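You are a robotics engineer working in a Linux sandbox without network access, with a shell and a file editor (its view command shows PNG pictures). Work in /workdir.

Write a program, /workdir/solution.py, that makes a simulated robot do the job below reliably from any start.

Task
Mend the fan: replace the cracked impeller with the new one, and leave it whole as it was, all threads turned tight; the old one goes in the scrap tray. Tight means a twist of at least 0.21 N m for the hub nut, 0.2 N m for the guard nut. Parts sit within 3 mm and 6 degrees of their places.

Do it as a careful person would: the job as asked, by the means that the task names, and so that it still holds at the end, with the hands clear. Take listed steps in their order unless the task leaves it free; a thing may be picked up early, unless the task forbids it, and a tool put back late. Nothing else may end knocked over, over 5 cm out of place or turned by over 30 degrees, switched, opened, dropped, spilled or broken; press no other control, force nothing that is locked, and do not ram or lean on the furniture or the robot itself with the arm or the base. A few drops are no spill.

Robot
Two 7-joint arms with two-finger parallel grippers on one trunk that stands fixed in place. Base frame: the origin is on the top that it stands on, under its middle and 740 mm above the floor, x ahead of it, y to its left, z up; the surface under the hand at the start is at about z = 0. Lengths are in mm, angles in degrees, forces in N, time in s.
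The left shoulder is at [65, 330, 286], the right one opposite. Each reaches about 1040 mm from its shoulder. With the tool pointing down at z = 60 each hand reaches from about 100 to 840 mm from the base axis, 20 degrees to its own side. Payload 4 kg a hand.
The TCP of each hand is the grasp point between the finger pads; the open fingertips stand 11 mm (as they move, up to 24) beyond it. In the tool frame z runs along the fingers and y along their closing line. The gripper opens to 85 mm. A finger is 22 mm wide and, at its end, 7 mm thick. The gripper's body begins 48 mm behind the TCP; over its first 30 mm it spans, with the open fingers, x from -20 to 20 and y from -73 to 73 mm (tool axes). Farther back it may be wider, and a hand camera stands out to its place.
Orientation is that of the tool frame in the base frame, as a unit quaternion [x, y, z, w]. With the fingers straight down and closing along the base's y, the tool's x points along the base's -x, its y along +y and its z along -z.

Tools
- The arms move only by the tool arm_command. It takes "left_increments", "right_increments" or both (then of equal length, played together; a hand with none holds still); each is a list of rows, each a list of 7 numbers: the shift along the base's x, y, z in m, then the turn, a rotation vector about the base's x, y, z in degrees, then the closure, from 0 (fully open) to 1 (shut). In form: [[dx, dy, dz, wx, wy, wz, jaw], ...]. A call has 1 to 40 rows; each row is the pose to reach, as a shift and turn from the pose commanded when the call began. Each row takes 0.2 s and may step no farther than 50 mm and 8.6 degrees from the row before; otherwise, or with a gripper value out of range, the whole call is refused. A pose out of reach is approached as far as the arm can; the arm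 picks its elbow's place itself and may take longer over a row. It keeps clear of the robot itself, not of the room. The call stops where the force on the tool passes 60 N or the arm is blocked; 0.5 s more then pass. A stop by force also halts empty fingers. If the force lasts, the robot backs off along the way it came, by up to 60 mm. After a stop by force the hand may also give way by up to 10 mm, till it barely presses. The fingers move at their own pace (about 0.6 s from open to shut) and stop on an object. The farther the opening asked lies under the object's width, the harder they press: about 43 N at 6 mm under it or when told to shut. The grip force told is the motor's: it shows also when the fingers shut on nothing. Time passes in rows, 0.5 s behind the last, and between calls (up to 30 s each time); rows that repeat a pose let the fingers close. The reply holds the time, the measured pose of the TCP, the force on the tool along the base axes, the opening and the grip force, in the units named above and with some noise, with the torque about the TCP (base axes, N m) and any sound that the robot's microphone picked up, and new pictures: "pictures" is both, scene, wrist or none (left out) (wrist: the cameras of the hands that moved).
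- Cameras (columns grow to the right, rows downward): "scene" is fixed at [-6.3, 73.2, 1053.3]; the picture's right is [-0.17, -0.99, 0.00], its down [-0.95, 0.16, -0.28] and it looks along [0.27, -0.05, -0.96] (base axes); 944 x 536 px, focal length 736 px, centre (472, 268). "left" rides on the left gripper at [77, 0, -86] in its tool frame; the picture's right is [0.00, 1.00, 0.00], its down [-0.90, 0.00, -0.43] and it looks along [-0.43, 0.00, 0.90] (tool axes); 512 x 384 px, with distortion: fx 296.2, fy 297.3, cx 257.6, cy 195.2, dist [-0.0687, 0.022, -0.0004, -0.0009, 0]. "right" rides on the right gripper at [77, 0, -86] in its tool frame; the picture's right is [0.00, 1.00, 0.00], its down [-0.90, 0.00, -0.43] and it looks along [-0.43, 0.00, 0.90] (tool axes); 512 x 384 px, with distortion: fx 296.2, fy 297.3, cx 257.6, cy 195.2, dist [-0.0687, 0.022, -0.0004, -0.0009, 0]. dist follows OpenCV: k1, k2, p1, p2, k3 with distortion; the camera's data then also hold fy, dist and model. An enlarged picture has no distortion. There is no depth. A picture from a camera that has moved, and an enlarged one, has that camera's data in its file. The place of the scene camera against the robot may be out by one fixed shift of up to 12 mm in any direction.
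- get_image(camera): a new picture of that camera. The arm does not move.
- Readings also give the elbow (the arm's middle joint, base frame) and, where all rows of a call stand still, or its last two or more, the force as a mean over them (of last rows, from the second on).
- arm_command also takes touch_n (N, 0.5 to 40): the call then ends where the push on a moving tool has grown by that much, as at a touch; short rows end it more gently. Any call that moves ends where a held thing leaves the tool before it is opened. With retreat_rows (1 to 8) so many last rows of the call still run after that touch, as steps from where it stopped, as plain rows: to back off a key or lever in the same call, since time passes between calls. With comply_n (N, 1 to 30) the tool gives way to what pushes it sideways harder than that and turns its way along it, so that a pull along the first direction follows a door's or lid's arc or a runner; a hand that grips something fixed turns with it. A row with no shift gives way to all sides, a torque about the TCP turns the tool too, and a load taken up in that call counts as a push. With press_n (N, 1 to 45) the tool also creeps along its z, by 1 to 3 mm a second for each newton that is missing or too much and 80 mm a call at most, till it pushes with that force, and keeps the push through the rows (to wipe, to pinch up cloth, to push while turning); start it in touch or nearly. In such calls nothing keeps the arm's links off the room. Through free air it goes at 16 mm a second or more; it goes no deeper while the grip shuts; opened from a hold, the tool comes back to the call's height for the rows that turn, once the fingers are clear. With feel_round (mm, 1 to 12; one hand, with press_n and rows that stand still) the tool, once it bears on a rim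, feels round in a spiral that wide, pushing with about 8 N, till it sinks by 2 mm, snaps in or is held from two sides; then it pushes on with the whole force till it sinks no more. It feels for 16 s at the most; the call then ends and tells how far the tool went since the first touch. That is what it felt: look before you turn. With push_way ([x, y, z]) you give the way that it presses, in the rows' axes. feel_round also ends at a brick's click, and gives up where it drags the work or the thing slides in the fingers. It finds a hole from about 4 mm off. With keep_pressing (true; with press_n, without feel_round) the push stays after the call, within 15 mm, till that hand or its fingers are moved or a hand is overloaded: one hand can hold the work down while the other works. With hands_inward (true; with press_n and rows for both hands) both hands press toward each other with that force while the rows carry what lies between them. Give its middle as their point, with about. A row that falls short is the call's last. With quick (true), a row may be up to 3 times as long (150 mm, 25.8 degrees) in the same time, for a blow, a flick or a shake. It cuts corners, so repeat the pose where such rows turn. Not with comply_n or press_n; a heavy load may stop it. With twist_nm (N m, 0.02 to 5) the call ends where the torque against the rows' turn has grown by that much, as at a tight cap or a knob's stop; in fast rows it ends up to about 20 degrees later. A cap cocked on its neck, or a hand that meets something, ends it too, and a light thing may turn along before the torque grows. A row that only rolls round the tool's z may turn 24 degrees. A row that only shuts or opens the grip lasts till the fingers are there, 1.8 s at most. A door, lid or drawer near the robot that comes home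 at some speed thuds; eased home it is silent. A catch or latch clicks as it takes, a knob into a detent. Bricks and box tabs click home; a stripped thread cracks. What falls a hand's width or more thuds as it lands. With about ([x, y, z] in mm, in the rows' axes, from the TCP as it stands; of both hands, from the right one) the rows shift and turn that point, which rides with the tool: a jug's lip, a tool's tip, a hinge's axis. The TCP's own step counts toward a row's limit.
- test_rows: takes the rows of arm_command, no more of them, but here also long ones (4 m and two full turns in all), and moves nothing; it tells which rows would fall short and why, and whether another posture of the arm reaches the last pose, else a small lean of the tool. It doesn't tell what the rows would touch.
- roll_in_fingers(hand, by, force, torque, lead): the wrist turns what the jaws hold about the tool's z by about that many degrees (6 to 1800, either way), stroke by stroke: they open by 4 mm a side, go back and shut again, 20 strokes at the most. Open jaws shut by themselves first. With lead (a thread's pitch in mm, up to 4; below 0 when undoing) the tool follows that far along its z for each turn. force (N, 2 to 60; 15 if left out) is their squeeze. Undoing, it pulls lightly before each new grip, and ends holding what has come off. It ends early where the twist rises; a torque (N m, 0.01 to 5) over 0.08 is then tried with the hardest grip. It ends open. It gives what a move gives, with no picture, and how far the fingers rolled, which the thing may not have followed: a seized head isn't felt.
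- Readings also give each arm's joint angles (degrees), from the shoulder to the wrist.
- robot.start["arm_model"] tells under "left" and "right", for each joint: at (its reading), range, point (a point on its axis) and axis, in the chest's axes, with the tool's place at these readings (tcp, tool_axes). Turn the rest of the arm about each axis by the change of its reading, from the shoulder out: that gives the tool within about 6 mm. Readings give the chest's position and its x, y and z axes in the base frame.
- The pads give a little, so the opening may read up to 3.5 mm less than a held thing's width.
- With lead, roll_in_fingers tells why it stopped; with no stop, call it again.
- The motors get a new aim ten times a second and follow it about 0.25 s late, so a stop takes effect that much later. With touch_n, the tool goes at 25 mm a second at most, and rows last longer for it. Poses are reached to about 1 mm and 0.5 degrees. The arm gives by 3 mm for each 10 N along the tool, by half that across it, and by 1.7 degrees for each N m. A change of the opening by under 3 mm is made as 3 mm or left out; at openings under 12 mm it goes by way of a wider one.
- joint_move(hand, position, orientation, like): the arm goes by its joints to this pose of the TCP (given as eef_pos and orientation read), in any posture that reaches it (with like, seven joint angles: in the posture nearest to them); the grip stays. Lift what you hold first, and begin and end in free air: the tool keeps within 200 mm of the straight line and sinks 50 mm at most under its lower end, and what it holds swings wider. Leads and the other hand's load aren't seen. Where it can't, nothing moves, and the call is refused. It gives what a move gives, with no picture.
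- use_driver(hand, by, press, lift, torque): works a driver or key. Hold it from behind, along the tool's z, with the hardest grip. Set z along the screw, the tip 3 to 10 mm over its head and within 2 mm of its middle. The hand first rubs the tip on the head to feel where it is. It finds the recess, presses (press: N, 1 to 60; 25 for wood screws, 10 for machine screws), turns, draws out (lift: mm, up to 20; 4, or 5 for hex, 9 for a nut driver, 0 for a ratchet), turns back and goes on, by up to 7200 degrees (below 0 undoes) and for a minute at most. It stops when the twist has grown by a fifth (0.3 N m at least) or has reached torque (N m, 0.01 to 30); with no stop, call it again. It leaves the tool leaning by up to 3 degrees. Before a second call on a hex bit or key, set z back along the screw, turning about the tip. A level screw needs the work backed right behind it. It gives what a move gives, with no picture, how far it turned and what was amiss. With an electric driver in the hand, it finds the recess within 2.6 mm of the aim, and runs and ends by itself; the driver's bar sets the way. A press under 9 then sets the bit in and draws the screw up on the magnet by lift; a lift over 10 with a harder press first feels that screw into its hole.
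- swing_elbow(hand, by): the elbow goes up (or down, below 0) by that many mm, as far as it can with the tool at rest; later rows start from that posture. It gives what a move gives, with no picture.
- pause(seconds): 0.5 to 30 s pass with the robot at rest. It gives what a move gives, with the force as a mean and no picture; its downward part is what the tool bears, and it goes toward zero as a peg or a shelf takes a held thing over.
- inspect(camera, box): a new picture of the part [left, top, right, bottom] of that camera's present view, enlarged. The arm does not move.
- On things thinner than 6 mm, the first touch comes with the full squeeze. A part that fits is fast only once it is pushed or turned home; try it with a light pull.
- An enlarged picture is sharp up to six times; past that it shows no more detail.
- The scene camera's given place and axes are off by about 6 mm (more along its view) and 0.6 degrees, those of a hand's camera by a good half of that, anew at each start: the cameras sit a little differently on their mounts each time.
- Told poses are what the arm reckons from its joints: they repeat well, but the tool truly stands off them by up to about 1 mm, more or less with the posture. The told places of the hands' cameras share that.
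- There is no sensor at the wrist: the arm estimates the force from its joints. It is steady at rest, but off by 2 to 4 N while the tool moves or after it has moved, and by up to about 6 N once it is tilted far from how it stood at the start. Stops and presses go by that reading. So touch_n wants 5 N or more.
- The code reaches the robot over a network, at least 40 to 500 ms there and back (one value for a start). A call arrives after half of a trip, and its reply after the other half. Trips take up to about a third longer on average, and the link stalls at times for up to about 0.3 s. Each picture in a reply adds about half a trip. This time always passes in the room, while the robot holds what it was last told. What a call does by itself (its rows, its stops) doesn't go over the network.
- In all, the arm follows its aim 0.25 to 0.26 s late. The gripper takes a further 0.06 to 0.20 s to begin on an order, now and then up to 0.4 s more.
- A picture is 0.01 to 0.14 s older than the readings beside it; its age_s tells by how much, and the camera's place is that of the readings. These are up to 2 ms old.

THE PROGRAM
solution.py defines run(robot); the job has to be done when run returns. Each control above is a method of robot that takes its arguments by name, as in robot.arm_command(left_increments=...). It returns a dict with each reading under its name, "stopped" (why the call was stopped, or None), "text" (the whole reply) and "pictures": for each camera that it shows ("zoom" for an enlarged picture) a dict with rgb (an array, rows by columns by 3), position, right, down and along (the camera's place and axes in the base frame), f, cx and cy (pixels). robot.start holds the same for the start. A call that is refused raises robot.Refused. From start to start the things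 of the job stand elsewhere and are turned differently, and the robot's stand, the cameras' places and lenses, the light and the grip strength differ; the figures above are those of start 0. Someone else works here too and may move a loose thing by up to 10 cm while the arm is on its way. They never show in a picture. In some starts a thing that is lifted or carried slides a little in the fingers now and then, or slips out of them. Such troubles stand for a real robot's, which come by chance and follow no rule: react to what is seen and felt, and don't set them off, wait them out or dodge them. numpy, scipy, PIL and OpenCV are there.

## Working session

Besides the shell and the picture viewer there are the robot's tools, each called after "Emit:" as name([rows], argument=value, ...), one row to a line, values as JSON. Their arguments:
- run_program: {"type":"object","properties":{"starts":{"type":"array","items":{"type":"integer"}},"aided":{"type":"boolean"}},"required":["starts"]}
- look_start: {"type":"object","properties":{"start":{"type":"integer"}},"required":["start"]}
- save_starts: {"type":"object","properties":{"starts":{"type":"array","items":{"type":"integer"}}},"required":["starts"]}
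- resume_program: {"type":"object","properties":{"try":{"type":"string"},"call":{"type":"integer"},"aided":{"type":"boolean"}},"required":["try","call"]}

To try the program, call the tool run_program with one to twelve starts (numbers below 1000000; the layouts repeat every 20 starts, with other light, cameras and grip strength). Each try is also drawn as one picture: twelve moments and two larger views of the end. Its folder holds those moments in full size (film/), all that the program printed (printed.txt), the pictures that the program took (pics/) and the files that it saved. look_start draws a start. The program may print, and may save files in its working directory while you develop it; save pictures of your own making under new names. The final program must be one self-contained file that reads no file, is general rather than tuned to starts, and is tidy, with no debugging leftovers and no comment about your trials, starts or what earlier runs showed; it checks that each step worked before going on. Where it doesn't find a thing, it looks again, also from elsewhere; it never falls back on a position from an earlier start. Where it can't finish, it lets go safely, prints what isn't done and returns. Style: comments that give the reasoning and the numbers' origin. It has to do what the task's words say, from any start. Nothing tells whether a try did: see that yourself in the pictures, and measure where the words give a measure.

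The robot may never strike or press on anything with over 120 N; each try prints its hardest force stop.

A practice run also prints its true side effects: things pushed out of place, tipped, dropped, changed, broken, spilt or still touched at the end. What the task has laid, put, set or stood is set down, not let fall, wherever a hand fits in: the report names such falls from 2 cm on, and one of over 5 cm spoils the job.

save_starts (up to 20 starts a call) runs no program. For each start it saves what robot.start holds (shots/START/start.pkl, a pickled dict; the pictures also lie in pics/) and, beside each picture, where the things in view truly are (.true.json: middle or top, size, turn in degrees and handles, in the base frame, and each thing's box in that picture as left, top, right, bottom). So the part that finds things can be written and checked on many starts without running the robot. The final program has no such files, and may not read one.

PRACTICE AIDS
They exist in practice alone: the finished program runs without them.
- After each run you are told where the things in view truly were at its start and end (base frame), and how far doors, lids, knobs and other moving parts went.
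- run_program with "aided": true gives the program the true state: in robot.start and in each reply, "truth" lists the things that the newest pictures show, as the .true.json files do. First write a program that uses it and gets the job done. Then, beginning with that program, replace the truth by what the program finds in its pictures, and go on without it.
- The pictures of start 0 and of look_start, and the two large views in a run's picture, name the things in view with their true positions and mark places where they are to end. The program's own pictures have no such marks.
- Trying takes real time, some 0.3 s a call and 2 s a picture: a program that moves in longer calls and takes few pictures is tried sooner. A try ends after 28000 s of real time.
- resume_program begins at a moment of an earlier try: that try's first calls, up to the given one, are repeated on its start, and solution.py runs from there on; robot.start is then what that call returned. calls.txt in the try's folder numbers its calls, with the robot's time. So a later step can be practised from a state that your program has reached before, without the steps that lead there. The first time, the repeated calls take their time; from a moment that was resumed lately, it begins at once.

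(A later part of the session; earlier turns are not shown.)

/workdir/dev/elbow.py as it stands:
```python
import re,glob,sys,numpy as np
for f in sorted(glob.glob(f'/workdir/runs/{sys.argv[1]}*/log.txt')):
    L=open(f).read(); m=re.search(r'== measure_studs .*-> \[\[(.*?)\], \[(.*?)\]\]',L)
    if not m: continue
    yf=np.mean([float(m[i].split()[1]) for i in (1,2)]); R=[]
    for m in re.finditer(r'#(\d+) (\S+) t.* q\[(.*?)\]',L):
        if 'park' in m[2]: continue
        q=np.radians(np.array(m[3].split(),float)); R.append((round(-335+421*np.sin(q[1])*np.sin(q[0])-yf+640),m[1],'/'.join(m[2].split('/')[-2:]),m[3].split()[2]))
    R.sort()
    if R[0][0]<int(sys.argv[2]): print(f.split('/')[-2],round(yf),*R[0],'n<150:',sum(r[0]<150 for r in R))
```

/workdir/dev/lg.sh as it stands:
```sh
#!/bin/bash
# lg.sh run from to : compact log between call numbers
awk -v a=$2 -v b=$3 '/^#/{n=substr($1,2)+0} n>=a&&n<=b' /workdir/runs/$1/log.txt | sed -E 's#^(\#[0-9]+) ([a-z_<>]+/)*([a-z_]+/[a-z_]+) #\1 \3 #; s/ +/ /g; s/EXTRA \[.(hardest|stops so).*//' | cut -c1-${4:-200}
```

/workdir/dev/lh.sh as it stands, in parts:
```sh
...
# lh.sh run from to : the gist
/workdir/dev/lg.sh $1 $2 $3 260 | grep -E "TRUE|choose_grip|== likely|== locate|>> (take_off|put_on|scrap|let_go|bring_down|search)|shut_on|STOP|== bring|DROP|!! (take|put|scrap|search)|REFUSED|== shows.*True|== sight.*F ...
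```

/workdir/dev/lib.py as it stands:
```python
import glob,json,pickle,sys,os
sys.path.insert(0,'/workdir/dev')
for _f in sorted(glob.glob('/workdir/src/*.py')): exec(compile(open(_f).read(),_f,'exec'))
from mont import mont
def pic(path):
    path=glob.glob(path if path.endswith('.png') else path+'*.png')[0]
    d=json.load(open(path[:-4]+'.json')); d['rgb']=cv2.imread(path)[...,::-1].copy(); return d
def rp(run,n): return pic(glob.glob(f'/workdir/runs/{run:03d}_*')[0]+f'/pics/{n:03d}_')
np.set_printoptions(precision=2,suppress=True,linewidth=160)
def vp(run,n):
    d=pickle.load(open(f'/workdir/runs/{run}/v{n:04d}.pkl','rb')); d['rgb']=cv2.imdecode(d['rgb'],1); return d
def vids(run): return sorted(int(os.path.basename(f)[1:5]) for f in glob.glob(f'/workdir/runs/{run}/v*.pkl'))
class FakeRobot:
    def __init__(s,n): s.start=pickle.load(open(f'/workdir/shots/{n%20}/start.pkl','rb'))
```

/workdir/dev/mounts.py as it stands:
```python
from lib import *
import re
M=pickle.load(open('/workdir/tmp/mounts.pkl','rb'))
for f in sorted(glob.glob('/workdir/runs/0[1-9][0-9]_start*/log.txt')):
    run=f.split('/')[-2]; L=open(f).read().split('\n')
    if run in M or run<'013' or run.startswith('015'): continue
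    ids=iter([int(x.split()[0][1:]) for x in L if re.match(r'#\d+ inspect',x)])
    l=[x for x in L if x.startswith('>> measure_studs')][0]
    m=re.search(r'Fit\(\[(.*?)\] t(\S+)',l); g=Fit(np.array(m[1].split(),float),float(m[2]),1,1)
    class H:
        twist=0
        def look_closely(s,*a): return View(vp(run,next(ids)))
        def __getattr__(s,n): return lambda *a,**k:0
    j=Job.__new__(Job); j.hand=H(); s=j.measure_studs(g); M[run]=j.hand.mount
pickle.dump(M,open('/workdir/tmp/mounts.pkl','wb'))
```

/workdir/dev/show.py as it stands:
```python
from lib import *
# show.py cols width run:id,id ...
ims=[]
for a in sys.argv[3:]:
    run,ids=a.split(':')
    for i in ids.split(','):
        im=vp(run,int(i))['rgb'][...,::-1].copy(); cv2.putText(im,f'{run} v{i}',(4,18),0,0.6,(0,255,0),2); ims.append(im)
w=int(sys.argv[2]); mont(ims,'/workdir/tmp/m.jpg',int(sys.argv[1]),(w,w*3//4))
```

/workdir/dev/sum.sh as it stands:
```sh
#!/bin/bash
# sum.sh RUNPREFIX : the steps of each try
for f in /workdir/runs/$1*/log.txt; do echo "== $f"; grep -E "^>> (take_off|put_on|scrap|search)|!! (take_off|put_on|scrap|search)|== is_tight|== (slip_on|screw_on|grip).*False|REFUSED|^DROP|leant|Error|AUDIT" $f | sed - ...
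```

Emit:
run_program(starts=[100,101,102,103,104,105,106,107,108,109,110,111])

```text
start 100: the program ran to its end; ended at 1249 s after 693 calls; force stops 0; side effects: none; picture: runs/019_start100/film.png
truly, at the start (base frame, mm): new impeller middle [210.0, -241.0, 14.0], turned 176.0 degrees; clamp collar middle [325.0, 80.0, 67.0], turned -90.0 degrees; fan guard middle [325.0, 80.0, 111.0], turned -90.0 degrees; hub nut middle [325.0, 80.0, 79.0], turned -90.0 degrees; guard nut middle [325.0, 180.0, 113.0], turned -90.0 degrees; guard nut middle [325.0, -20.0, 113.0], turned -90.0 degrees; cracked impeller middle [325.0, 78.0, 48.0], turned -90.0 degrees; fan scrap top [275.0, 341.0, 4.0], turned -101.0 degrees; square punch middle [476.0, 533.0, 21.0], turned -90.0 degrees; round punch middle [414.0, 533.0, 21.0], turned -90.0 degrees; round punch middle [476.0, 595.0, 21.0], turned -90.0 degrees; square punch middle [414.0, 595.0, 21.0], turned -90.0 degrees; round mould middle [330.0, 518.0, 10.0], turned -78.0 degrees; scrap tray middle [275.0, 341.0, 14.0], turned -101.0 degrees; square punch middle [476.0, 657.0, 21.0], turned -90.0 degrees; freezer fan leaflet middle [583.0, 30.0, 133.0], turned -90.0 degrees
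truly, at the end (base frame, mm): new impeller middle [323.0, 79.0, 48.0], turned -160.0 degrees; clamp collar middle [325.0, 80.0, 67.0], turned -89.0 degrees; fan guard middle [325.0, 79.0, 111.0], turned -90.0 degrees; hub nut middle [325.0, 80.0, 80.0], turned -134.0 degrees; guard nut middle [325.0, 180.0, 113.0], turned 177.0 degrees; guard nut middle [325.0, -20.0, 113.0], turned -157.0 degrees; cracked impeller middle [274.0, 339.0, 18.0], turned -74.0 degrees; fan scrap top [275.0, 341.0, 4.0], turned -101.0 degrees; freezer fan leaflet middle [583.0, 30.0, 133.0], turned -90.0 degrees; round mould middle [250.0, 595.0, 10.0], turned -99.0 degrees; square mould middle [250.0, 673.0, 10.0], turned -84.0 degrees

start 101: the program ran to its end; ended at 1198 s after 687 calls; force stops 0; side effects: none; picture: runs/019_start101/film.png
truly, at the start (base frame, mm): new impeller middle [262.0, -351.0, 14.0], turned -45.0 degrees; clamp collar middle [325.0, -20.0, 67.0], turned -90.0 degrees; fan guard middle [325.0, -20.0, 111.0], turned -90.0 degrees; hub nut middle [325.0, -20.0, 79.0], turned -90.0 degrees; guard nut middle [325.0, 80.0, 113.0], turned -90.0 degrees; guard nut middle [325.0, -120.0, 113.0], turned -90.0 degrees; cracked impeller middle [325.0, -22.0, 48.0], turned -90.0 degrees; fan scrap top [260.0, 261.0, 4.0], turned -96.0 degrees; freezer fan leaflet middle [573.0, 2.0, 133.0], turned -85.0 degrees; scrap tray middle [260.0, 261.0, 14.0], turned -96.0 degrees; round punch middle [414.0, 433.0, 21.0], turned -90.0 degrees; square punch middle [476.0, 433.0, 21.0], turned -90.0 degrees
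truly, at the end (base frame, mm): new impeller middle [326.0, -22.0, 48.0], turned -91.0 degrees; clamp collar middle [326.0, -20.0, 67.0], turned -89.0 degrees; fan guard middle [325.0, -20.0, 111.0], turned -90.0 degrees; hub nut middle [325.0, -20.0, 79.0], turned -165.0 degrees; guard nut middle [325.0, 80.0, 113.0], turned 176.0 degrees; guard nut middle [325.0, -120.0, 113.0], turned 122.0 degrees; cracked impeller middle [262.0, 260.0, 18.0], turned -88.0 degrees; fan scrap top [260.0, 261.0, 4.0], turned -96.0 degrees; freezer fan leaflet middle [573.0, 2.0, 133.0], turned -85.0 degrees; thumb nut middle [245.0, 668.0, 8.0], turned -90.0 degrees; square mould middle [249.0, 573.0, 10.0], turned -84.0 degrees

start 102: the program ran to its end; ended at 1298 s after 748 calls; force stops 0; side effects: none; picture: runs/019_start102/film.png
truly, at the start (base frame, mm): new impeller middle [301.0, -285.0, 14.0], turned -35.0 degrees; clamp collar middle [325.0, -20.0, 67.0], turned -90.0 degrees; fan guard middle [325.0, -20.0, 111.0], turned -90.0 degrees; hub nut middle [325.0, -20.0, 79.0], turned -90.0 degrees; guard nut middle [325.0, 80.0, 113.0], turned -90.0 degrees; guard nut middle [325.0, -120.0, 113.0], turned -90.0 degrees; cracked impeller middle [325.0, -22.0, 48.0], turned -90.0 degrees; fan scrap top [272.0, 234.0, 4.0], turned -65.0 degrees; freezer fan leaflet middle [614.0, -32.0, 133.0], turned -86.0 degrees; scrap tray middle [272.0, 234.0, 14.0], turned -65.0 degrees; round punch middle [414.0, 433.0, 21.0], turned -90.0 degrees; square punch middle [476.0, 433.0, 21.0], turned -90.0 degrees; round mould middle [330.0, 418.0, 10.0], turned -78.0 degrees; square mould middle [250.0, 417.0, 10.0], turned -78.0 degrees; square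 punch middle [414.0, 495.0, 21.0], turned -90.0 degrees; round punch middle [476.0, 495.0, 21.0], turned -90.0 degrees
truly, at the end (base frame, mm): new impeller middle [327.0, -20.0, 48.0], turned -18.0 degrees; clamp collar middle [325.0, -20.0, 67.0], turned -86.0 degrees; fan guard middle [325.0, -20.0, 111.0], turned -90.0 degrees; hub nut middle [325.0, -20.0, 80.0], turned -145.0 degrees; guard nut middle [325.0, 80.0, 113.0], turned -164.0 degrees; guard nut middle [325.0, -120.0, 113.0], turned -173.0 degrees; cracked impeller middle [272.0, 232.0, 18.0], turned -69.0 degrees; fan scrap top [272.0, 234.0, 4.0], turned -65.0 degrees; freezer fan leaflet middle [614.0, -32.0, 133.0], turned -86.0 degrees; thumb nut middle [245.0, 668.0, 8.0], turned -90.0 degrees; square mould middle [250.0, 573.0, 10.0], turned -84.0 degrees

start 103: the program ran to its end; ended at 1213 s after 665 calls; force stops 0; side effects: none; picture: runs/019_start103/film.png
truly, at the start (base frame, mm): new impeller middle [315.0, -259.0, 14.0], turned 149.0 degrees; clamp collar middle [325.0, -20.0, 67.0], turned -90.0 degrees; fan guard middle [325.0, -20.0, 111.0], turned -90.0 degrees; hub nut middle [325.0, -20.0, 79.0], turned -90.0 degrees; guard nut middle [325.0, 80.0, 113.0], turned -90.0 degrees; guard nut middle [325.0, -120.0, 113.0], turned -90.0 degrees; cracked impeller middle [325.0, -22.0, 48.0], turned -90.0 degrees; fan scrap top [228.0, 241.0, 4.0], turned -97.0 degrees; freezer fan leaflet middle [567.0, -103.0, 133.0], turned -89.0 degrees; scrap tray middle [228.0, 241.0, 14.0], turned -97.0 degrees; round punch middle [414.0, 433.0, 21.0], turned -90.0 degrees; square punch middle [476.0, 433.0, 21.0], turned -90.0 degrees; round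 mould middle [330.0, 418.0, 10.0], turned -78.0 degrees; square mould middle [250.0, 417.0, 10.0], turned -78.0 degrees
truly, at the end (base frame, mm): new impeller middle [323.0, -20.0, 48.0], turned -163.0 degrees; clamp collar middle [325.0, -19.0, 67.0], turned -88.0 degrees; fan guard middle [326.0, -21.0, 111.0], turned -90.0 degrees; hub nut middle [325.0, -20.0, 80.0], turned -147.0 degrees; guard nut middle [325.0, 80.0, 113.0], turned -178.0 degrees; guard nut middle [325.0, -120.0, 113.0], turned -170.0 degrees; cracked impeller middle [229.0, 238.0, 18.0], turned -66.0 degrees; fan scrap top [228.0, 241.0, 4.0], turned -97.0 degrees; freezer fan leaflet middle [567.0, -103.0, 133.0], turned -89.0 degrees

start 104: the program ran to its end; ended at 1210 s after 703 calls; force stops 0; side effects: none; picture: runs/019_start104/film.png
truly, at the start (base frame, mm): new impeller middle [194.0, -154.0, 14.0], turned -158.0 degrees; clamp collar middle [325.0, 80.0, 67.0], turned -90.0 degrees; fan guard middle [325.0, 80.0, 111.0], turned -90.0 degrees; hub nut middle [325.0, 80.0, 79.0], turned -90.0 degrees; guard nut middle [325.0, 180.0, 113.0], turned -90.0 degrees; guard nut middle [325.0, -20.0, 113.0], turned -90.0 degrees; cracked impeller middle [325.0, 78.0, 48.0], turned -90.0 degrees; fan scrap top [345.0, 325.0, 4.0], turned -98.0 degrees; freezer fan leaflet middle [590.0, -41.0, 133.0], turned -81.0 degrees; scrap tray middle [345.0, 325.0, 14.0], turned -98.0 degrees; round punch middle [414.0, 533.0, 21.0], turned -90.0 degrees; round mould middle [330.0, 518.0, 10.0], turned -78.0 degrees
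truly, at the end (base frame, mm): new impeller middle [326.0, 78.0, 48.0], turned -90.0 degrees; clamp collar middle [325.0, 81.0, 67.0], turned -89.0 degrees; fan guard middle [324.0, 80.0, 111.0], turned -90.0 degrees; hub nut middle [325.0, 80.0, 80.0], turned -134.0 degrees; guard nut middle [325.0, 180.0, 113.0], turned 176.0 degrees; guard nut middle [325.0, -20.0, 113.0], turned -179.0 degrees; cracked impeller middle [346.0, 323.0, 18.0], turned -80.0 degrees; fan scrap top [345.0, 325.0, 4.0], turned -98.0 degrees; freezer fan leaflet middle [590.0, -41.0, 133.0], turned -81.0 degrees; round mould middle [249.0, 595.0, 10.0], turned -99.0 degrees; square mould middle [249.0, 673.0, 10.0], turned -84.0 degrees

start 105: the program ran to its end; ended at 1418 s after 672 calls; force stops 0; side effects: none; picture: runs/019_start105/film.png
truly, at the start (base frame, mm): new impeller middle [384.0, -246.0, 14.0], turned 173.0 degrees; clamp collar middle [325.0, -20.0, 67.0], turned -90.0 degrees; fan guard middle [325.0, -20.0, 111.0], turned -90.0 degrees; hub nut middle [325.0, -20.0, 79.0], turned -90.0 degrees; guard nut middle [325.0, 80.0, 113.0], turned -90.0 degrees; guard nut middle [325.0, -120.0, 113.0], turned -90.0 degrees; cracked impeller middle [325.0, -22.0, 48.0], turned -90.0 degrees; fan scrap top [337.0, 254.0, 4.0], turned -97.0 degrees; freezer fan leaflet middle [621.0, -61.0, 133.0], turned -91.0 degrees; scrap tray middle [337.0, 254.0, 14.0], turned -97.0 degrees
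truly, at the end (base frame, mm): new impeller middle [323.0, -20.0, 48.0], turned -163.0 degrees; clamp collar middle [325.0, -20.0, 67.0], turned -88.0 degrees; fan guard middle [325.0, -20.0, 111.0], turned -90.0 degrees; hub nut middle [325.0, -20.0, 80.0], turned -145.0 degrees; guard nut middle [325.0, 80.0, 113.0], turned -178.0 degrees; guard nut middle [325.0, -120.0, 113.0], turned -174.0 degrees; cracked impeller middle [337.0, 254.0, 18.0], turned -74.0 degrees; fan scrap top [337.0, 254.0, 4.0], turned -97.0 degrees; freezer fan leaflet middle [621.0, -61.0, 133.0], turned -91.0 degrees

start 106: the program ran to its end; ended at 1262 s after 706 calls; force stops 0; side effects: none; picture: runs/019_start106/film.png
truly, at the start (base frame, mm): new impeller middle [199.0, -261.0, 14.0], turned -86.0 degrees; clamp collar middle [325.0, -20.0, 67.0], turned -90.0 degrees; fan guard middle [325.0, -20.0, 111.0], turned -90.0 degrees; hub nut middle [325.0, -20.0, 79.0], turned -90.0 degrees; guard nut middle [325.0, 80.0, 113.0], turned -90.0 degrees; guard nut middle [325.0, -120.0, 113.0], turned -90.0 degrees; cracked impeller middle [325.0, -22.0, 48.0], turned -90.0 degrees; fan scrap top [263.0, 273.0, 4.0], turned -90.0 degrees; freezer fan leaflet middle [579.0, 32.0, 133.0], turned -90.0 degrees; scrap tray middle [263.0, 273.0, 14.0], turned -90.0 degrees; round punch middle [414.0, 433.0, 21.0], turned -90.0 degrees; square punch middle [476.0, 433.0, 21.0], turned -90.0 degrees; round mould middle [330.0, 418.0, 10.0], turned -78.0 degrees; square mould middle [250.0, 417.0, 10.0], turned -78.0 degrees; square punch middle [414.0, 495.0, 21.0], turned -90.0 degrees; round punch middle [476.0, 495.0, 21.0], turned -90.0 degrees
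truly, at the end (base frame, mm): new impeller middle [323.0, -20.0, 48.0], turned -162.0 degrees; clamp collar middle [325.0, -20.0, 67.0], turned -67.0 degrees; fan guard middle [326.0, -20.0, 111.0], turned -90.0 degrees; hub nut middle [325.0, -20.0, 80.0], turned -146.0 degrees; guard nut middle [325.0, 80.0, 113.0], turned -170.0 degrees; guard nut middle [325.0, -120.0, 113.0], turned -166.0 degrees; cracked impeller middle [261.0, 268.0, 18.0], turned -107.0 degrees; fan scrap top [263.0, 273.0, 4.0], turned -90.0 degrees; freezer fan leaflet middle [579.0, 32.0, 133.0], turned -90.0 degrees; thumb nut middle [245.0, 668.0, 8.0], turned -90.0 degrees; square mould middle [250.0, 573.0, 10.0], turned -84.0 degrees

start 107: the program ran to its end; ended at 1290 s after 782 calls; force stops 0; side effects: none; picture: runs/019_start107/film.png
truly, at the start (base frame, mm): new impeller middle [279.0, -301.0, 14.0], turned 28.0 degrees; clamp collar middle [275.0, 30.0, 67.0], turned -90.0 degrees; fan guard middle [275.0, 30.0, 111.0], turned -90.0 degrees; hub nut middle [275.0, 30.0, 79.0], turned -90.0 degrees; guard nut middle [275.0, 130.0, 113.0], turned -90.0 degrees; guard nut middle [275.0, -70.0, 113.0], turned -90.0 degrees; cracked impeller middle [275.0, 28.0, 48.0], turned -90.0 degrees; square punch middle [426.0, 483.0, 21.0], turned -90.0 degrees; round punch middle [364.0, 483.0, 21.0], turned -90.0 degrees; freezer fan leaflet middle [533.0, 41.0, 133.0], turned -86.0 degrees; scrap tray middle [246.0, 303.0, 14.0], turned -99.0 degrees; round punch middle [426.0, 545.0, 21.0], turned -90.0 degrees; square punch middle [364.0, 545.0, 21.0], turned -90.0 degrees; round mould middle [280.0, 468.0, 10.0], turned -78.0 degrees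; square punch middle [426.0, 607.0, 21.0], turned -90.0 degrees; square mould middle [280.0, 545.0, 10.0], turned -99.0 degrees
truly, at the end (base frame, mm): new impeller middle [277.0, 31.0, 48.0], turned 54.0 degrees; fan guard middle [275.0, 30.0, 111.0], turned -90.0 degrees; guard nut middle [275.0, -70.0, 113.0], turned -165.0 degrees; cracked impeller middle [246.0, 301.0, 18.0], turned -72.0 degrees; fan scrap top [246.0, 303.0, 4.0], turned -99.0 degrees; freezer fan leaflet middle [533.0, 41.0, 133.0], turned -86.0 degrees; round mould middle [200.0, 545.0, 10.0], turned -99.0 degrees; round mould middle [280.0, 623.0, 10.0], turned -84.0 degrees

start 108: the program ran to its end; ended at 1353 s after 793 calls; force stops 0; side effects: none; picture: runs/019_start108/film.png
truly, at the start (base frame, mm): new impeller middle [209.0, -372.0, 14.0], turned -96.0 degrees; clamp collar middle [325.0, -70.0, 67.0], turned -90.0 degrees; fan guard middle [325.0, -70.0, 111.0], turned -90.0 degrees; hub nut middle [325.0, -70.0, 79.0], turned -90.0 degrees; guard nut middle [325.0, 30.0, 113.0], turned -90.0 degrees; guard nut middle [325.0, -170.0, 113.0], turned -90.0 degrees; cracked impeller middle [325.0, -72.0, 48.0], turned -90.0 degrees; fan scrap top [279.0, 194.0, 4.0], turned -83.0 degrees; freezer fan leaflet middle [582.0, 2.0, 133.0], turned -97.0 degrees
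truly, at the end (base frame, mm): new impeller middle [327.0, -71.0, 48.0], turned -19.0 degrees; clamp collar middle [325.0, -69.0, 67.0], turned -90.0 degrees; fan guard middle [324.0, -70.0, 111.0], turned -90.0 degrees; hub nut middle [325.0, -70.0, 80.0], turned -152.0 degrees; guard nut middle [325.0, 30.0, 113.0], turned 179.0 degrees; guard nut middle [325.0, -170.0, 113.0], turned -161.0 degrees; cracked impeller middle [281.0, 191.0, 18.0], turned -67.0 degrees; fan scrap top [279.0, 194.0, 4.0], turned -83.0 degrees; freezer fan leaflet middle [582.0, 2.0, 133.0], turned -97.0 degrees; thumb nut middle [245.0, 618.0, 8.0], turned -90.0 degrees

start 109: the program ran to its end; ended at 1360 s after 693 calls; force stops 0; side effects: none; picture: runs/019_start109/film.png
truly, at the start (base frame, mm): new impeller middle [159.0, -589.0, 14.0], turned -45.0 degrees; clamp collar middle [325.0, -320.0, 67.0], turned -90.0 degrees; fan guard middle [325.0, -320.0, 111.0], turned -90.0 degrees; hub nut middle [325.0, -320.0, 79.0], turned -90.0 degrees; guard nut middle [325.0, -220.0, 113.0], turned -90.0 degrees; guard nut middle [325.0, -420.0, 113.0], turned -90.0 degrees; cracked impeller middle [325.0, -322.0, 48.0], turned -90.0 degrees; fan scrap top [443.0, -45.0, 4.0], turned -94.0 degrees; freezer fan leaflet middle [585.0, -424.0, 133.0], turned -90.0 degrees; scrap tray middle [443.0, -45.0, 14.0], turned -94.0 degrees; square punch middle [476.0, 133.0, 21.0], turned -90.0 degrees; round punch middle [414.0, 133.0, 21.0], turned -90.0 degrees; round punch middle [476.0, 195.0, 21.0], turned -90.0 degrees; square punch middle [414.0, 195.0, 21.0], turned -90.0 degrees; round mould middle [330.0, 118.0, 10.0], turned -78.0 degrees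; square mould middle [330.0, 195.0, 10.0], turned -99.0 degrees
truly, at the end (base frame, mm): new impeller middle [326.0, -318.0, 48.0], turned 54.0 degrees; clamp collar middle [325.0, -319.0, 67.0], turned -90.0 degrees; fan guard middle [326.0, -320.0, 111.0], turned -90.0 degrees; hub nut middle [325.0, -320.0, 80.0], turned -160.0 degrees; guard nut middle [325.0, -220.0, 113.0], turned -167.0 degrees; guard nut middle [325.0, -420.0, 113.0], turned -171.0 degrees; cracked impeller middle [444.0, -46.0, 18.0], turned -56.0 degrees; fan scrap top [443.0, -45.0, 4.0], turned -94.0 degrees; freezer fan leaflet middle [585.0, -424.0, 133.0], turned -90.0 degrees; coil spring middle [245.0, 630.0, 25.0], turned -90.0 degrees; coil spring middle [245.0, 568.0, 25.0], turned -90.0 degrees

start 110: the program ran to its end; ended at 1282 s after 699 calls; force stops 0; side effects: none; picture: runs/019_start110/film.png
truly, at the start (base frame, mm): new impeller middle [282.0, -257.0, 14.0], turned 119.0 degrees; clamp collar middle [325.0, -20.0, 67.0], turned -90.0 degrees; fan guard middle [325.0, -20.0, 111.0], turned -90.0 degrees; hub nut middle [325.0, -20.0, 79.0], turned -90.0 degrees; guard nut middle [325.0, 80.0, 113.0], turned -90.0 degrees; guard nut middle [325.0, -120.0, 113.0], turned -90.0 degrees; cracked impeller middle [325.0, -22.0, 48.0], turned -90.0 degrees; fan scrap top [296.0, 241.0, 4.0], turned -86.0 degrees; freezer fan leaflet middle [613.0, -99.0, 133.0], turned -87.0 degrees; scrap tray middle [296.0, 241.0, 14.0], turned -86.0 degrees; round punch middle [414.0, 433.0, 21.0], turned -90.0 degrees; square punch middle [476.0, 433.0, 21.0], turned -90.0 degrees; round mould middle [330.0, 418.0, 10.0], turned -78.0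 degrees
truly, at the end (base frame, mm): new impeller middle [324.0, -18.0, 48.0], turned 126.0 degrees; clamp collar middle [325.0, -20.0, 67.0], turned 154.0 degrees; fan guard middle [325.0, -20.0, 111.0], turned -90.0 degrees; hub nut middle [325.0, -20.0, 80.0], turned -158.0 degrees; guard nut middle [325.0, 80.0, 113.0], turned -180.0 degrees; guard nut middle [325.0, -120.0, 113.0], turned -31.0 degrees; cracked impeller middle [295.0, 240.0, 18.0], turned -67.0 degrees; fan scrap top [296.0, 241.0, 4.0], turned -86.0 degrees; freezer fan leaflet middle [613.0, -99.0, 133.0], turned -87.0 degrees; thumb nut middle [245.0, 668.0, 8.0], turned -90.0 degrees; square mould middle [249.0, 573.0, 10.0], turned -84.0 degrees

start 111: the program ran to its end; ended at 1171 s after 671 calls; force stops 0; side effects: none; picture: runs/019_start111/film.png
truly, at the start (base frame, mm): new impeller middle [290.0, -351.0, 14.0], turned 91.0 degrees; clamp collar middle [275.0, -70.0, 67.0], turned -90.0 degrees; fan guard middle [275.0, -70.0, 111.0], turned -90.0 degrees; hub nut middle [275.0, -70.0, 79.0], turned -90.0 degrees; guard nut middle [275.0, 30.0, 113.0], turned -90.0 degrees; guard nut middle [275.0, -170.0, 113.0], turned -90.0 degrees; cracked impeller middle [275.0, -72.0, 48.0], turned -90.0 degrees; fan scrap top [336.0, 218.0, 4.0], turned -93.0 degrees; freezer fan leaflet middle [573.0, -69.0, 133.0], turned -90.0 degrees; scrap tray middle [336.0, 218.0, 14.0], turned -93.0 degrees; round punch middle [364.0, 383.0, 21.0], turned -90.0 degrees; square punch middle [426.0, 383.0, 21.0], turned -90.0 degrees; round mould middle [280.0, 368.0, 10.0], turned -78.0 degrees
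truly, at the end (base frame, mm): new impeller middle [273.0, -68.0, 48.0], turned 120.0 degrees; clamp collar middle [275.0, -70.0, 67.0], turned -87.0 degrees; fan guard middle [275.0, -70.0, 111.0], turned -90.0 degrees; hub nut middle [275.0, -70.0, 80.0], turned -147.0 degrees; guard nut middle [275.0, 30.0, 113.0], turned 177.0 degrees; guard nut middle [275.0, -170.0, 113.0], turned -163.0 degrees; cracked impeller middle [334.0, 216.0, 18.0], turned -97.0 degrees; fan scrap top [336.0, 218.0, 4.0], turned -93.0 degrees; freezer fan leaflet middle [573.0, -69.0, 133.0], turned -90.0 degrees
```

```bash
cd /workdir; wc -c runs/019*/printed.txt | tail -1; dev/sum.sh 019 | sed 's#/workdir/runs/##; s/guard nut/gn/g; s/impeller/imp/g' | paste - - | cut -c1-420; python3 dev/elbow.py 019 200; cat dev/x5.py
```

```text
0 total
== 019_start100/log.txt	-gn|-gn|-guard|-hub nut|-collar|>> scrap []|+new imp|+collar|+hub nut|True|+guard|grip=NO|>> search [guard<ASTRAY [ 343 -400 0. ]>]|+guard|+gn|True|+gn|True|
== 019_start101/log.txt	-gn|-gn|-guard|-hub nut|-collar|>> scrap []|+new imp|+collar|+hub nut|True|+guard|+gn|True|+gn|True|
== 019_start102/log.txt	-gn|-gn|-guard|-hub nut|-collar|>> scrap []|+new imp|!Mishap a part has left the fingers|>> search [new imp<ASTRAY [ 299 -283 93]>]|>> take_off [new imp<FOUND [ 317 -293 6.3]>]|+new imp|+collar|+hub nut|True|+guard|+gn|True|+gn|True|
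== 019_start103/log.txt	-gn|-gn|-guard|-hub nut|-collar|>> scrap []|+new imp|+collar|+hub nut|True|+guard|+gn|True|+gn|True|
== 019_start104/log.txt	-gn|-gn|-guard|-hub nut|-collar|>> scrap []|+new imp|+collar|+hub nut|True|+guard|+gn|True|+gn|True|
== 019_start105/log.txt	-gn|-gn|-guard|-hub nut|-collar|>> scrap []|+new imp|+collar|+hub nut|True|+guard|+gn|True|+gn|True|
== 019_start106/log.txt	-gn|-gn|-guard|-hub nut|-collar|>> scrap []|+new imp|+collar|grip=NO|>> search [collar<ASTRAY [ 405 -380 0. ]>]|+collar|+hub nut|True|+guard|+gn|True|+gn|True|
== 019_start107/log.txt	-gn|-gn|-guard|-hub nut|-collar|>> scrap []|+new imp|+collar|+hub nut|True|+guard|slip_on=NO|+guard|+gn|True|+gn|True|
== 019_start108/log.txt	-gn|-gn|-guard|-hub nut|-collar|>> scrap []|+new imp|>> search [new imp<ASTRAY [325 -70 34 ]>]|>> take_off [new imp<FOUND [320 -71 69][0.15 0.01 0.99]>]|grip=NO|>> search [new imp<ASTRAY [320 -71 60][0.15 0.01 0.99]>]|>> take_off [new imp<FOUND [324 -70 33]>]|+new imp|+collar|+hub nut|True|+guard|+gn|True|+gn|True|
== 019_start109/log.txt	-gn|-gn|-guard|-hub nut|-collar|>> scrap []|+new imp|+collar|+hub nut|True|+guard|grip=NO|>> search [guard<ASTRAY [ 85 -819 0. ]>]|+guard|+gn|True|+gn|True|
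== 019_start110/log.txt	-gn|-gn|-guard|-hub nut|-collar|>> scrap []|+new imp|+collar|+hub nut|True|+guard|+gn|True|+gn|grip=NO|>> search [gn<ASTRAY [ 405 -219 0. ]>]|+gn|True|
== 019_start111/log.txt	-gn|-gn|-guard|-hub nut|-collar|>> scrap []|+new imp|+collar|+hub nut|True|+guard|+gn|True|+gn|True|
019_start100 80 174 483 lower/move -1 n<150: 0
019_start102 -20 183 508 lower/move 0 n<150: 0
019_start104 80 196 340 lower/move 0 n<150: 0
019_start108 -70 199 2 rise/move 67 n<150: 0
019_start111 -70 186 461 lower/move 1 n<150: 0

# audit: how far does each nut still turn on, and how soon does it come loose
def _yaw(job):
    nut=job.hold.part
    return min([t for t in job.robot.get_image(camera='right')['truth'] if t['name']==nut.name],key=lambda t:apart(t['centre'],nut.foot),default={'yaw':999})['yaw']
def _audit(job):
    hand=job.hand; job.regrip(100); a=_yaw(job); job.stroke(-1,0); b=_yaw(job); job.regrip(0); out=[]
    for d in [3]*4: hand.roll(d); out.append(f"{_yaw(job):.0f}")
    job.stroke(-1,0)
    LOG('AUDIT',job.hold.part.name,a,b,'undo',*out,'back',_yaw(job),'grip',hand.read('finger_force'))
_mend,_so=Job.mend,Job.screw_on
def so(s):
    r=_so(s)
    if r and s.hold.part.kind is HUB_NUT: _audit(s)
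    return r
def mend(job):
    _mend(job); job.unscrew=lambda:None
    for nut in job.parts[:2]:
        job.grip(nut); _audit(job); job.let_go(State.FITTED,nut.seat)
Job.mend,Job.screw_on=mend,so
```

View /workdir/runs/019_start107/film.png

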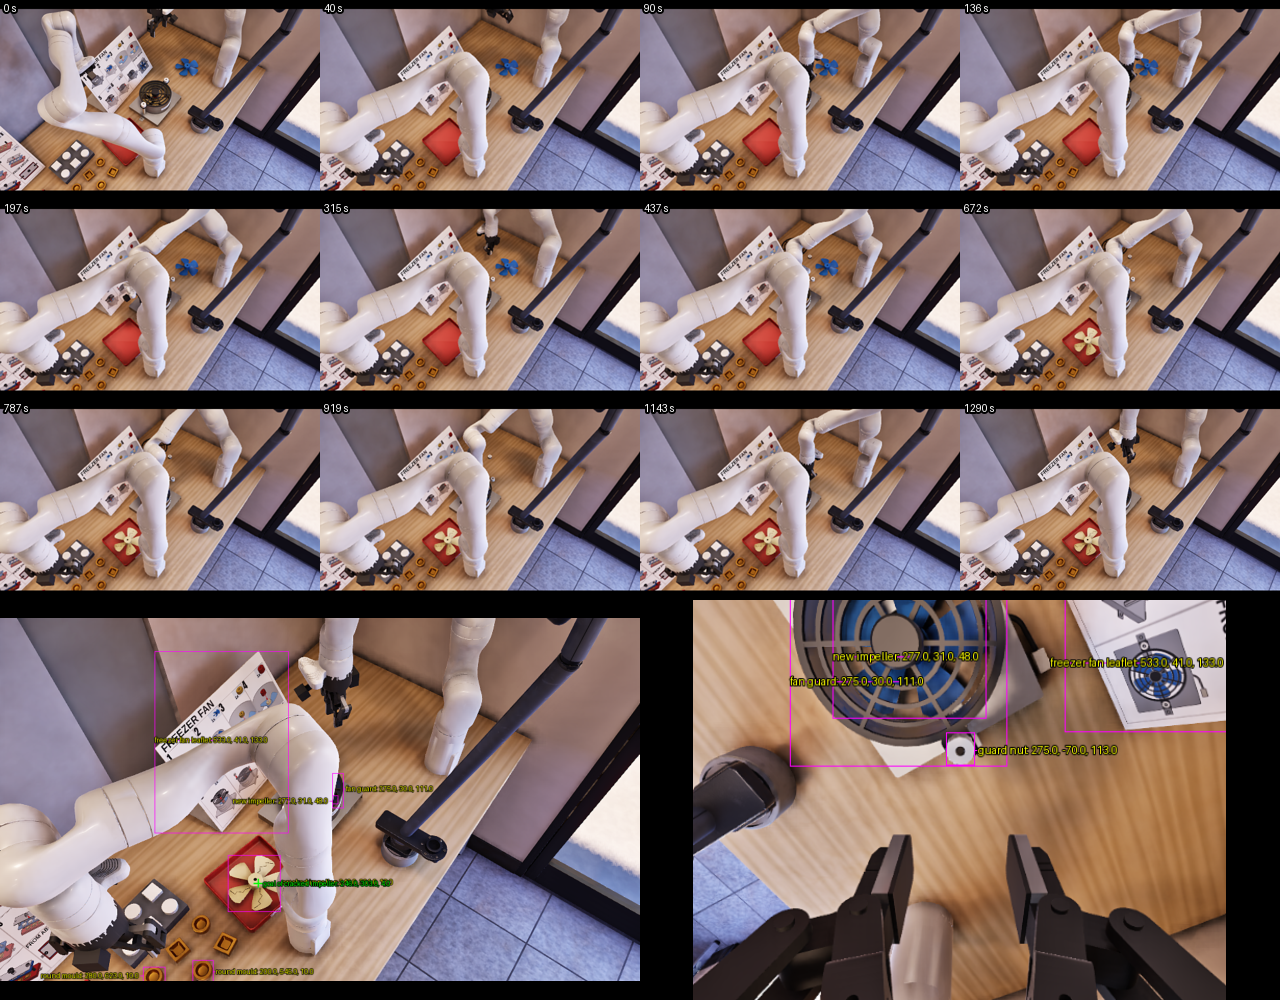

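```bash
cd /workdir; grep -n -E "^>> (slip_on|lay_aside)" -A6 runs/019_start107/log.txt | grep -E ">> (slip|lay)|#" | cut -c1-60 | awk '/>>/{printf "\n%s", $0; n=0; next} n++==0{printf " %s",$1}' | tail -8; echo; grep -n -E "^>> (slip_on|search)" -A6 runs/019_start108/log.txt | grep -E ">> (slip|search)|#" | cut -c1-60 | awk '/>>/{printf "\n%s", $0; n=0; next} n++==0{printf " %s",$1}' | head -5
```

```text
515:>> slip_on [, -146.87] 518-#313
564:>> slip_on [, -120.87] 567-#338
611:>> slip_on [, -120.87] 614-#362
755:>> slip_on [, -184.96] 758-#458
860:>> lay_aside [] 864-#544
891:>> slip_on [, -178.14] 894-#560
935:>> slip_on [, -115.06] 938-#581
1082:>> slip_on [, -129.62] 1085-#679

511:>> slip_on [, -116.90] 514-#309
542:>> search [, new impeller<ASTRAY [325.5 -70.4  34. ]>] 545-#327
600:>> search [, new impeller<ASTRAY [320.6 -71.5  60.9][0.1 603-#364
731:>> slip_on [, -136.70] 734-#437
```

```bash
cd /workdir; f(){ dev/lg.sh $1 $2 $3 200 | grep -E "^#|choose_grip|find_|blade" | grep -vE "inspect" | sed -E 's/ Tz [^ ]+//; s/ q\[.*\]//; s/ t[0-9.]+ / /; s/STOP.*/STOP/'; echo; }; f 019_start107 446 480;  f 019_start107 548 570 | grep -E "find_|lower"; f 019_start108 296 327
```

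```text
#446 let_go/move p[275.5 30.7 153.2] e[0.05 0.1 -127.18] F[0.2 -0.3 -0.8] w41.2 g0.1 
 == find_round [v447, K15, [275.01 29.9 87. ], 8] -> [Fit([275.01 29.73 87. ] s0.999 sh0.90)]
 == choose_grip [guard<LAID [ 554.3 -329.2 0. ]>, , , None] -> [[ 554.32 -329.25 31.17], -219.91, 0.00, 40, 0.00]
#448 travel/move p[275.9 30.8 166.9] e[0.05 0.1 -127.13] F[0.3 0.1 -0.1] w41.2 g0.0 
#449 travel/glide p[554.9 -329.9 166.6] e[0.15 -0.07 140.38] F[0.0 0.0 -0.4] w41.2 g0.1 
#450 travel/move p[554.2 -329.0 85.6] e[0.15 -0.07 140.38] F[1.0 0.8 -0.8] w41.2 g0.1 
#451 grip/set_opening p[554.1 -328.9 85.9] e[0.15 -0.07 140.38] F[1.0 0.8 -0.9] w54.0 g0.1 
#452 get_image {'camera': 'right'}
 == find_guard [v452, [ 554.32 -329.25 5. ], 15] -> [Fit([ 554.84 -329.01 5. ] s0.999 sh0.81)]
#453 settle/move p[555.0 -329.5 56.2] e[-0.51 0.06 140.23] F[1.2 -0.2 -0.1] w54.0 g0.1 
#454 settle/move p[554.5 -328.7 56.5] e[0.0 0.0 140.27] F[1.5 -0.5 -0.5] w54.0 g0.0 
#455 settle/move p[554.5 -328.6 56.6] e[0.0 0.0 139.76] F[1.0 -0.6 -0.6] w54.0 g0.0 
#456 lower/move p[554.9 -329.3 30.8] e[0.04 -0.11 139.76] F[0.4 -0.4 0.1] w54.0 g0.1 
#457 shut_on/set_opening p[554.9 -329.3 30.7] e[0.04 -0.11 139.76] F[1.1 0.1 -0.4] w39.5 g51.6 
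#458 travel/move p[554.9 -329.5 170.7] e[0.11 0.04 139.76] F[0.1 0.0 -1.5] w39.5 g51.2 
#459 travel/glide p[275.8 29.5 169.1] e[0.33 0.25 174.38] F[0.6 -0.2 -1.1] w39.5 g51.9 
#460 travel/move p[275.8 29.5 163.7] e[0.33 0.25 174.5] F[0.8 0.3 -1.4] w39.5 g50.5 
#461 get_image {'camera': 'right'}
 == find_guard [v461, [275.68 29.33 138. ], 10] -> [Fit([275.46 30.1 138. ] s0.997 sh0.44)]
#462 slip_on/roll p[275.8 29.5 163.7] e[0.33 0.25 172.43] F[1.1 1.1 -1.2] w39.5 g50.9 
#463 settle/move p[275.6 29.3 154.1] e[-0.11 -0.12 172.89] F[0.5 0.5 -0.9] w39.5 g51.4 
#464 lower/move p[275.8 29.5 153.6] e[0.01 -0.11 173.0] F[1.0 1.0 -0.4] w39.5 g51.5 STOP
#465 lower/move p[275.3 29.0 153.6] e[0.0 0.0 173.0] F[1.1 1.5 4.4] w39.5 g51.5 
#466 lower/move p[274.8 28.5 153.3] e[-0.1 -0.24 172.66] F[0.1 2.1 0.2] w39.5 g51.8 
#467 slip_on/move p[275.0 28.4 153.4] e[-0.1 -0.24 172.66] F[0.0 2.1 -0.1] w39.5 g51.3 
#468 get_image {'camera': 'right'}
 == find_guard [v468, [274.45 29.27 127.71], 10] -> [Fit([276.53 27.95 127.71] s0.974 sh0.69)]
#469 settle/move p[276.6 30.2 157.9] e[0.21 0.24 172.89] F[1.2 -0.3 -1.6] w39.5 g51.7 
#470 settle/move p[276.5 31.0 155.4] e[-0.22 -0.13 172.78] F[1.5 0.0 -1.6] w39.5 g51.3 
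#471 settle/move p[276.4 29.7 156.2] e[-0.22 -0.13 172.78] F[1.4 0.5 -1.7] w39.5 g50.5 
#472 lower/move p[276.9 30.1 152.6] e[0.11 0.01 172.66] F[0.4 -0.2 3.6] w39.5 g51.3 STOP
#473 lower/move p[276.7 29.8 152.3] e[0.33 0.25 172.66] F[1.7 0.1 2.4] w39.5 g51.0 
#474 lower/move p[276.5 29.4 152.4] e[0.21 0.24 172.55] F[1.8 -1.0 2.3] w39.5 g51.7 
#475 slip_on/move p[276.5 29.9 157.3] e[-0.23 -0.01 172.89] F[0.0 -0.2 0.4] w39.5 g51.6 
#476 settle/move p[275.8 31.1 156.9] e[-0.24 0.1 172.89] F[0.3 -0.4 -0.1] w39.5 g51.1 
#477 lower/move p[275.7 31.2 153.3] e[-0.24 0.1 172.78] F[0.8 -0.7 1.3] w39.5 g51.0 STOP
#478 lower/move p[276.2 32.2 153.3] e[-0.23 -0.01 172.89] F[0.7 0.0 5.1] w39.5 g51.4 
#479 lower/move p[276.2 31.2 153.7] e[0.11 0.01 172.78] F[1.2 -0.3 2.3] w39.5 g51.6 
#480 slip_on/move p[276.2 30.9 156.6] e[0.46 0.03 172.89] F[1.3 0.6 -0.9] w39.5 g51.9 

#548 lower/move p[315.6 -451.9 33.6] e[0.11 0.02 154.82] F[1.9 0.3 3.8] w39.5 g51.6 
#549 lower/move p[315.8 -451.6 33.5] e[-0.06 -0.25 154.71] F[1.1 -1.0 1.0] w39.5 g51.1 
 == find_guard [v554, [ 315. -450. 5.], 15] -> [Fit([ 314.87 -450.99 5. ] s1.001 sh0.77)]
#558 lower/move p[315.0 -450.8 31.8] e[-0.03 0.23 165.07] F[0.9 0.3 -0.3] w54.3 g0.1 
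 == find_guard [v563, [275.47 29.89 138.3 ], 10] -> [Fit([275.51 30.05 138.3 ] s1.000 sh0.63)]
#566 lower/move p[275.5 29.9 131.8] e[0.0 0.11 -178.05] F[0.6 2.1 3.5] w40.0 g51.7 STOP
#567 lower/move p[275.5 30.1 131.8] e[0.0 0.23 -178.05] F[0.3 0.8 7.3] w40.0 g51.4 
#568 lower/move p[275.0 29.6 131.8] e[0.0 0.11 -178.05] F[0.7 0.5 -0.2] w40.0 g51.3 
#296 travel/swing p[218.4 -372.4 409.6] e[0.03 -19.74 165.07] F[0.2 -1.5 -1.1] w84.8 g0.1 
#297 travel/glide p[217.9 -372.2 187.6] e[0.2 -20.08 165.02] F[-0.5 -1.2 1.5] w84.8 g0.0 
#298 travel/move p[218.4 -372.5 218.4] e[-0.09 -19.87 165.2] F[-0.4 -1.6 2.1] w84.8 g0.0 
#299 travel/swing p[218.5 -372.6 218.1] e[-0.05 -20.0 165.07] F[-0.5 -1.4 2.5] w84.8 g0.0 
#300 travel/move p[218.1 -372.2 98.0] e[-0.14 -20.23 165.08] F[-0.8 -0.9 0.5] w84.8 g0.1 
#301 grip/set_opening p[218.1 -372.4 98.1] e[-0.04 -20.11 165.06] F[-1.0 -0.7 0.5] w52.0 g0.1 
 == find_round [v302, K28, [ 211.53 -370.42 28. ], 15] -> [Fit([ 210. -370.2 28. ] s0.996 sh0.94)]
#303 get_image {'camera': 'right'}
 == blade_turn [v303, [ 210. -370.2 0. ]] -> 47.00
#304 settle/move p[217.0 -371.8 67.6] e[-0.14 -20.23 165.08] F[-1.1 0.4 0.6] w52.0 g0.0 
#305 settle/move p[217.0 -371.7 68.8] e[0.29 -19.71 164.91] F[-0.9 0.7 -0.1] w52.0 g0.1 
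#306 settle/move p[217.3 -372.2 67.8] e[-0.02 -20.22 165.06] F[-0.8 0.3 0.7] w52.0 g0.0 
#307 lower/move p[217.1 -372.5 42.7] e[-0.02 -20.22 165.06] F[-1.1 -0.2 0.5] w52.0 g0.1 
#308 shut_on/set_opening p[217.2 -372.5 42.8] e[-0.04 -20.11 165.06] F[-0.8 -0.5 0.5] w37.7 g43.3 
#309 travel/move p[217.0 -372.7 209.4] e[-0.06 -20.11 165.18] F[0.0 -1.4 -1.2] w37.7 g44.1 
#310 travel/glide p[329.0 -63.7 208.5] e[-0.14 0.22 -116.82] F[0.3 0.6 -0.8] w37.7 g43.7 
#311 travel/move p[329.2 -64.6 238.6] e[-0.14 0.22 -116.91] F[-0.3 -1.0 -2.0] w37.7 g43.9 
#312 travel/swing p[329.1 -63.6 238.1] e[0.35 -0.08 -116.91] F[0.0 -0.9 -1.0] w37.7 g43.8 
#313 lean/swing p[329.0 -63.5 238.4] e[-0.06 -10.19 -116.92] F[0.7 -0.5 -1.7] w37.7 g43.5 
#314 lean/swing p[329.1 -63.6 238.4] e[-0.01 -19.85 -116.97] F[0.5 0.4 -0.3] w37.7 g43.9 
#315 travel/move p[328.9 -63.6 142.5] e[0.15 -19.81 -117.0] F[0.7 0.4 0.5] w37.7 g43.9 
 == find_round [v316, K28, [325.64 -70.25 127.68], 10] -> [Fit([325.82 -70.61 127.68] s0.985 sh0.87)]
#317 slip_on/roll p[328.8 -63.9 142.6] e[0.15 -19.81 -117.0] F[0.5 0.3 0.1] w37.7 g43.8 
#318 settle/move p[329.1 -62.7 132.8] e[-0.15 -20.32 -116.99] F[1.1 0.1 0.0] w37.7 g43.9 
#319 settle/move p[329.1 -63.7 132.9] e[0.15 -19.81 -117.0] F[0.9 -0.7 -0.4] w37.7 g43.8 
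#320 settle/move p[328.4 -63.6 133.0] e[-0.09 -20.27 -116.48] F[1.7 -0.1 -1.3] w37.7 g44.0 
#321 lower/move p[328.4 -63.2 111.5] e[0.05 -20.06 -116.57] F[0.2 -0.8 1.2] w37.2 g43.8 STOP
#322 lower/move p[328.4 -63.2 111.4] e[-0.02 -20.11 -117.07] F[-0.4 -1.7 5.6] w37.2 g43.6 
#323 lower/move p[328.5 -63.2 111.4] e[-0.02 -20.11 -117.07] F[-0.1 -1.5 3.6] w37.2 g44.1 
#324 let_go/set_opening p[328.4 -63.3 111.3] e[0.02 -20.26 -117.08] F[0.2 -1.3 0.8] w51.2 g0.0 
#325 let_go/move p[328.2 -63.5 166.1] e[0.04 -20.01 -117.08] F[-0.6 -0.1 0.0] w51.2 g0.1 
 == find_round [v326, K28, [325.53 -70.42 62. ], 8] -> []
#327 rise/move p[328.1 -63.5 170.2] e[-0.02 -20.11 -117.07] F[-0.7 -0.4 -0.4] w51.2 g0.1 
```

```bash
cd /workdir/dev; python3 mounts.py >/dev/null 2>&1; cat cases.py | head -30; python3 show.py 3 512 019_start107:452,461,468,563 019_start108:316,326
```

```text
from lib import *
import re
M=pickle.load(open('/workdir/tmp/mounts.pkl','rb'))
KINDS={'collar':COLLAR,'guard':GUARD,'hub nut':HUB_NUT,'guard nut':GUARD_NUT,'new impeller':NEW_IMPELLER,'cracked impeller':OLD_IMPELLER}
def cases(pat):
    out=[]
    for f in sorted(glob.glob(f'/workdir/runs/{pat}*/log.txt')):
        run=f.split('/')[-2]; true={}; seen=[]
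        for l in open(f):
            m=re.match(r'\s+TRUE (.*?) \((.*?)\) (\S+) (\S+)',l)
            if m: true.setdefault(m[1],[]).append((np.array(eval(m[2])),float(m[4])))
            m=re.match(r'  == fit_pose \[v(\d+), \[(.*?)\], K\S+ \[(.*?)\]\]',l)
            if m: top,views,guess=int(m[1]),[int(v) for v in re.findall(r'\d+',m[2])],np.array(m[3].split(),float)
            m=re.match(r'  == locate \[, (.*?)<.*-> \[(\S+), \[(.*?)\], \[(.*?)\]\]',l)
            if m:
                kind=KINDS[m[1]]; k={'collar':'clamp collar','guard':'fan guard'}.get(m[1],m[1])
                tv=View(vp(run,top),M[run]); c=true.get(k,[])[-(3 if k=='guard nut' else 1):][::-1]
                t=[t for t in c if apart(tv.at_height(guess,t[0][2]),t[0])<14]
                key=tv.at_height(guess,12)
                if sum(n==m[1] and apart(key,p)<12 for n,p in seen)>=(2 if t else 1): continue
                seen.append((m[1],key))
                out.append(dict(run=run,name=m[1],kind=kind,top=top,views=views,guess=guess,old=float(m[2]),true=t[0] if t else None))
    return out
def load(c): return View(vp(c['run'],c['top']),M[c['run']]),[View(vp(c['run'],v),M[c['run']]) for v in c['views']]
def job_of(run):
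    """Replay the survey from saved views."""
    L=open(f'/workdir/runs/{run}/log.txt').read(); n=int(run.split('start')[1])
    L=L[:L.index('>> take_off')]
    j=Job(FakeRobot(n)); hand=j.hands[0]; hand.mount=M[run]
    tops=iter([int(v) for v in re.findall(r'== look_down .*-> v(\d+)',L)][-4:])
```

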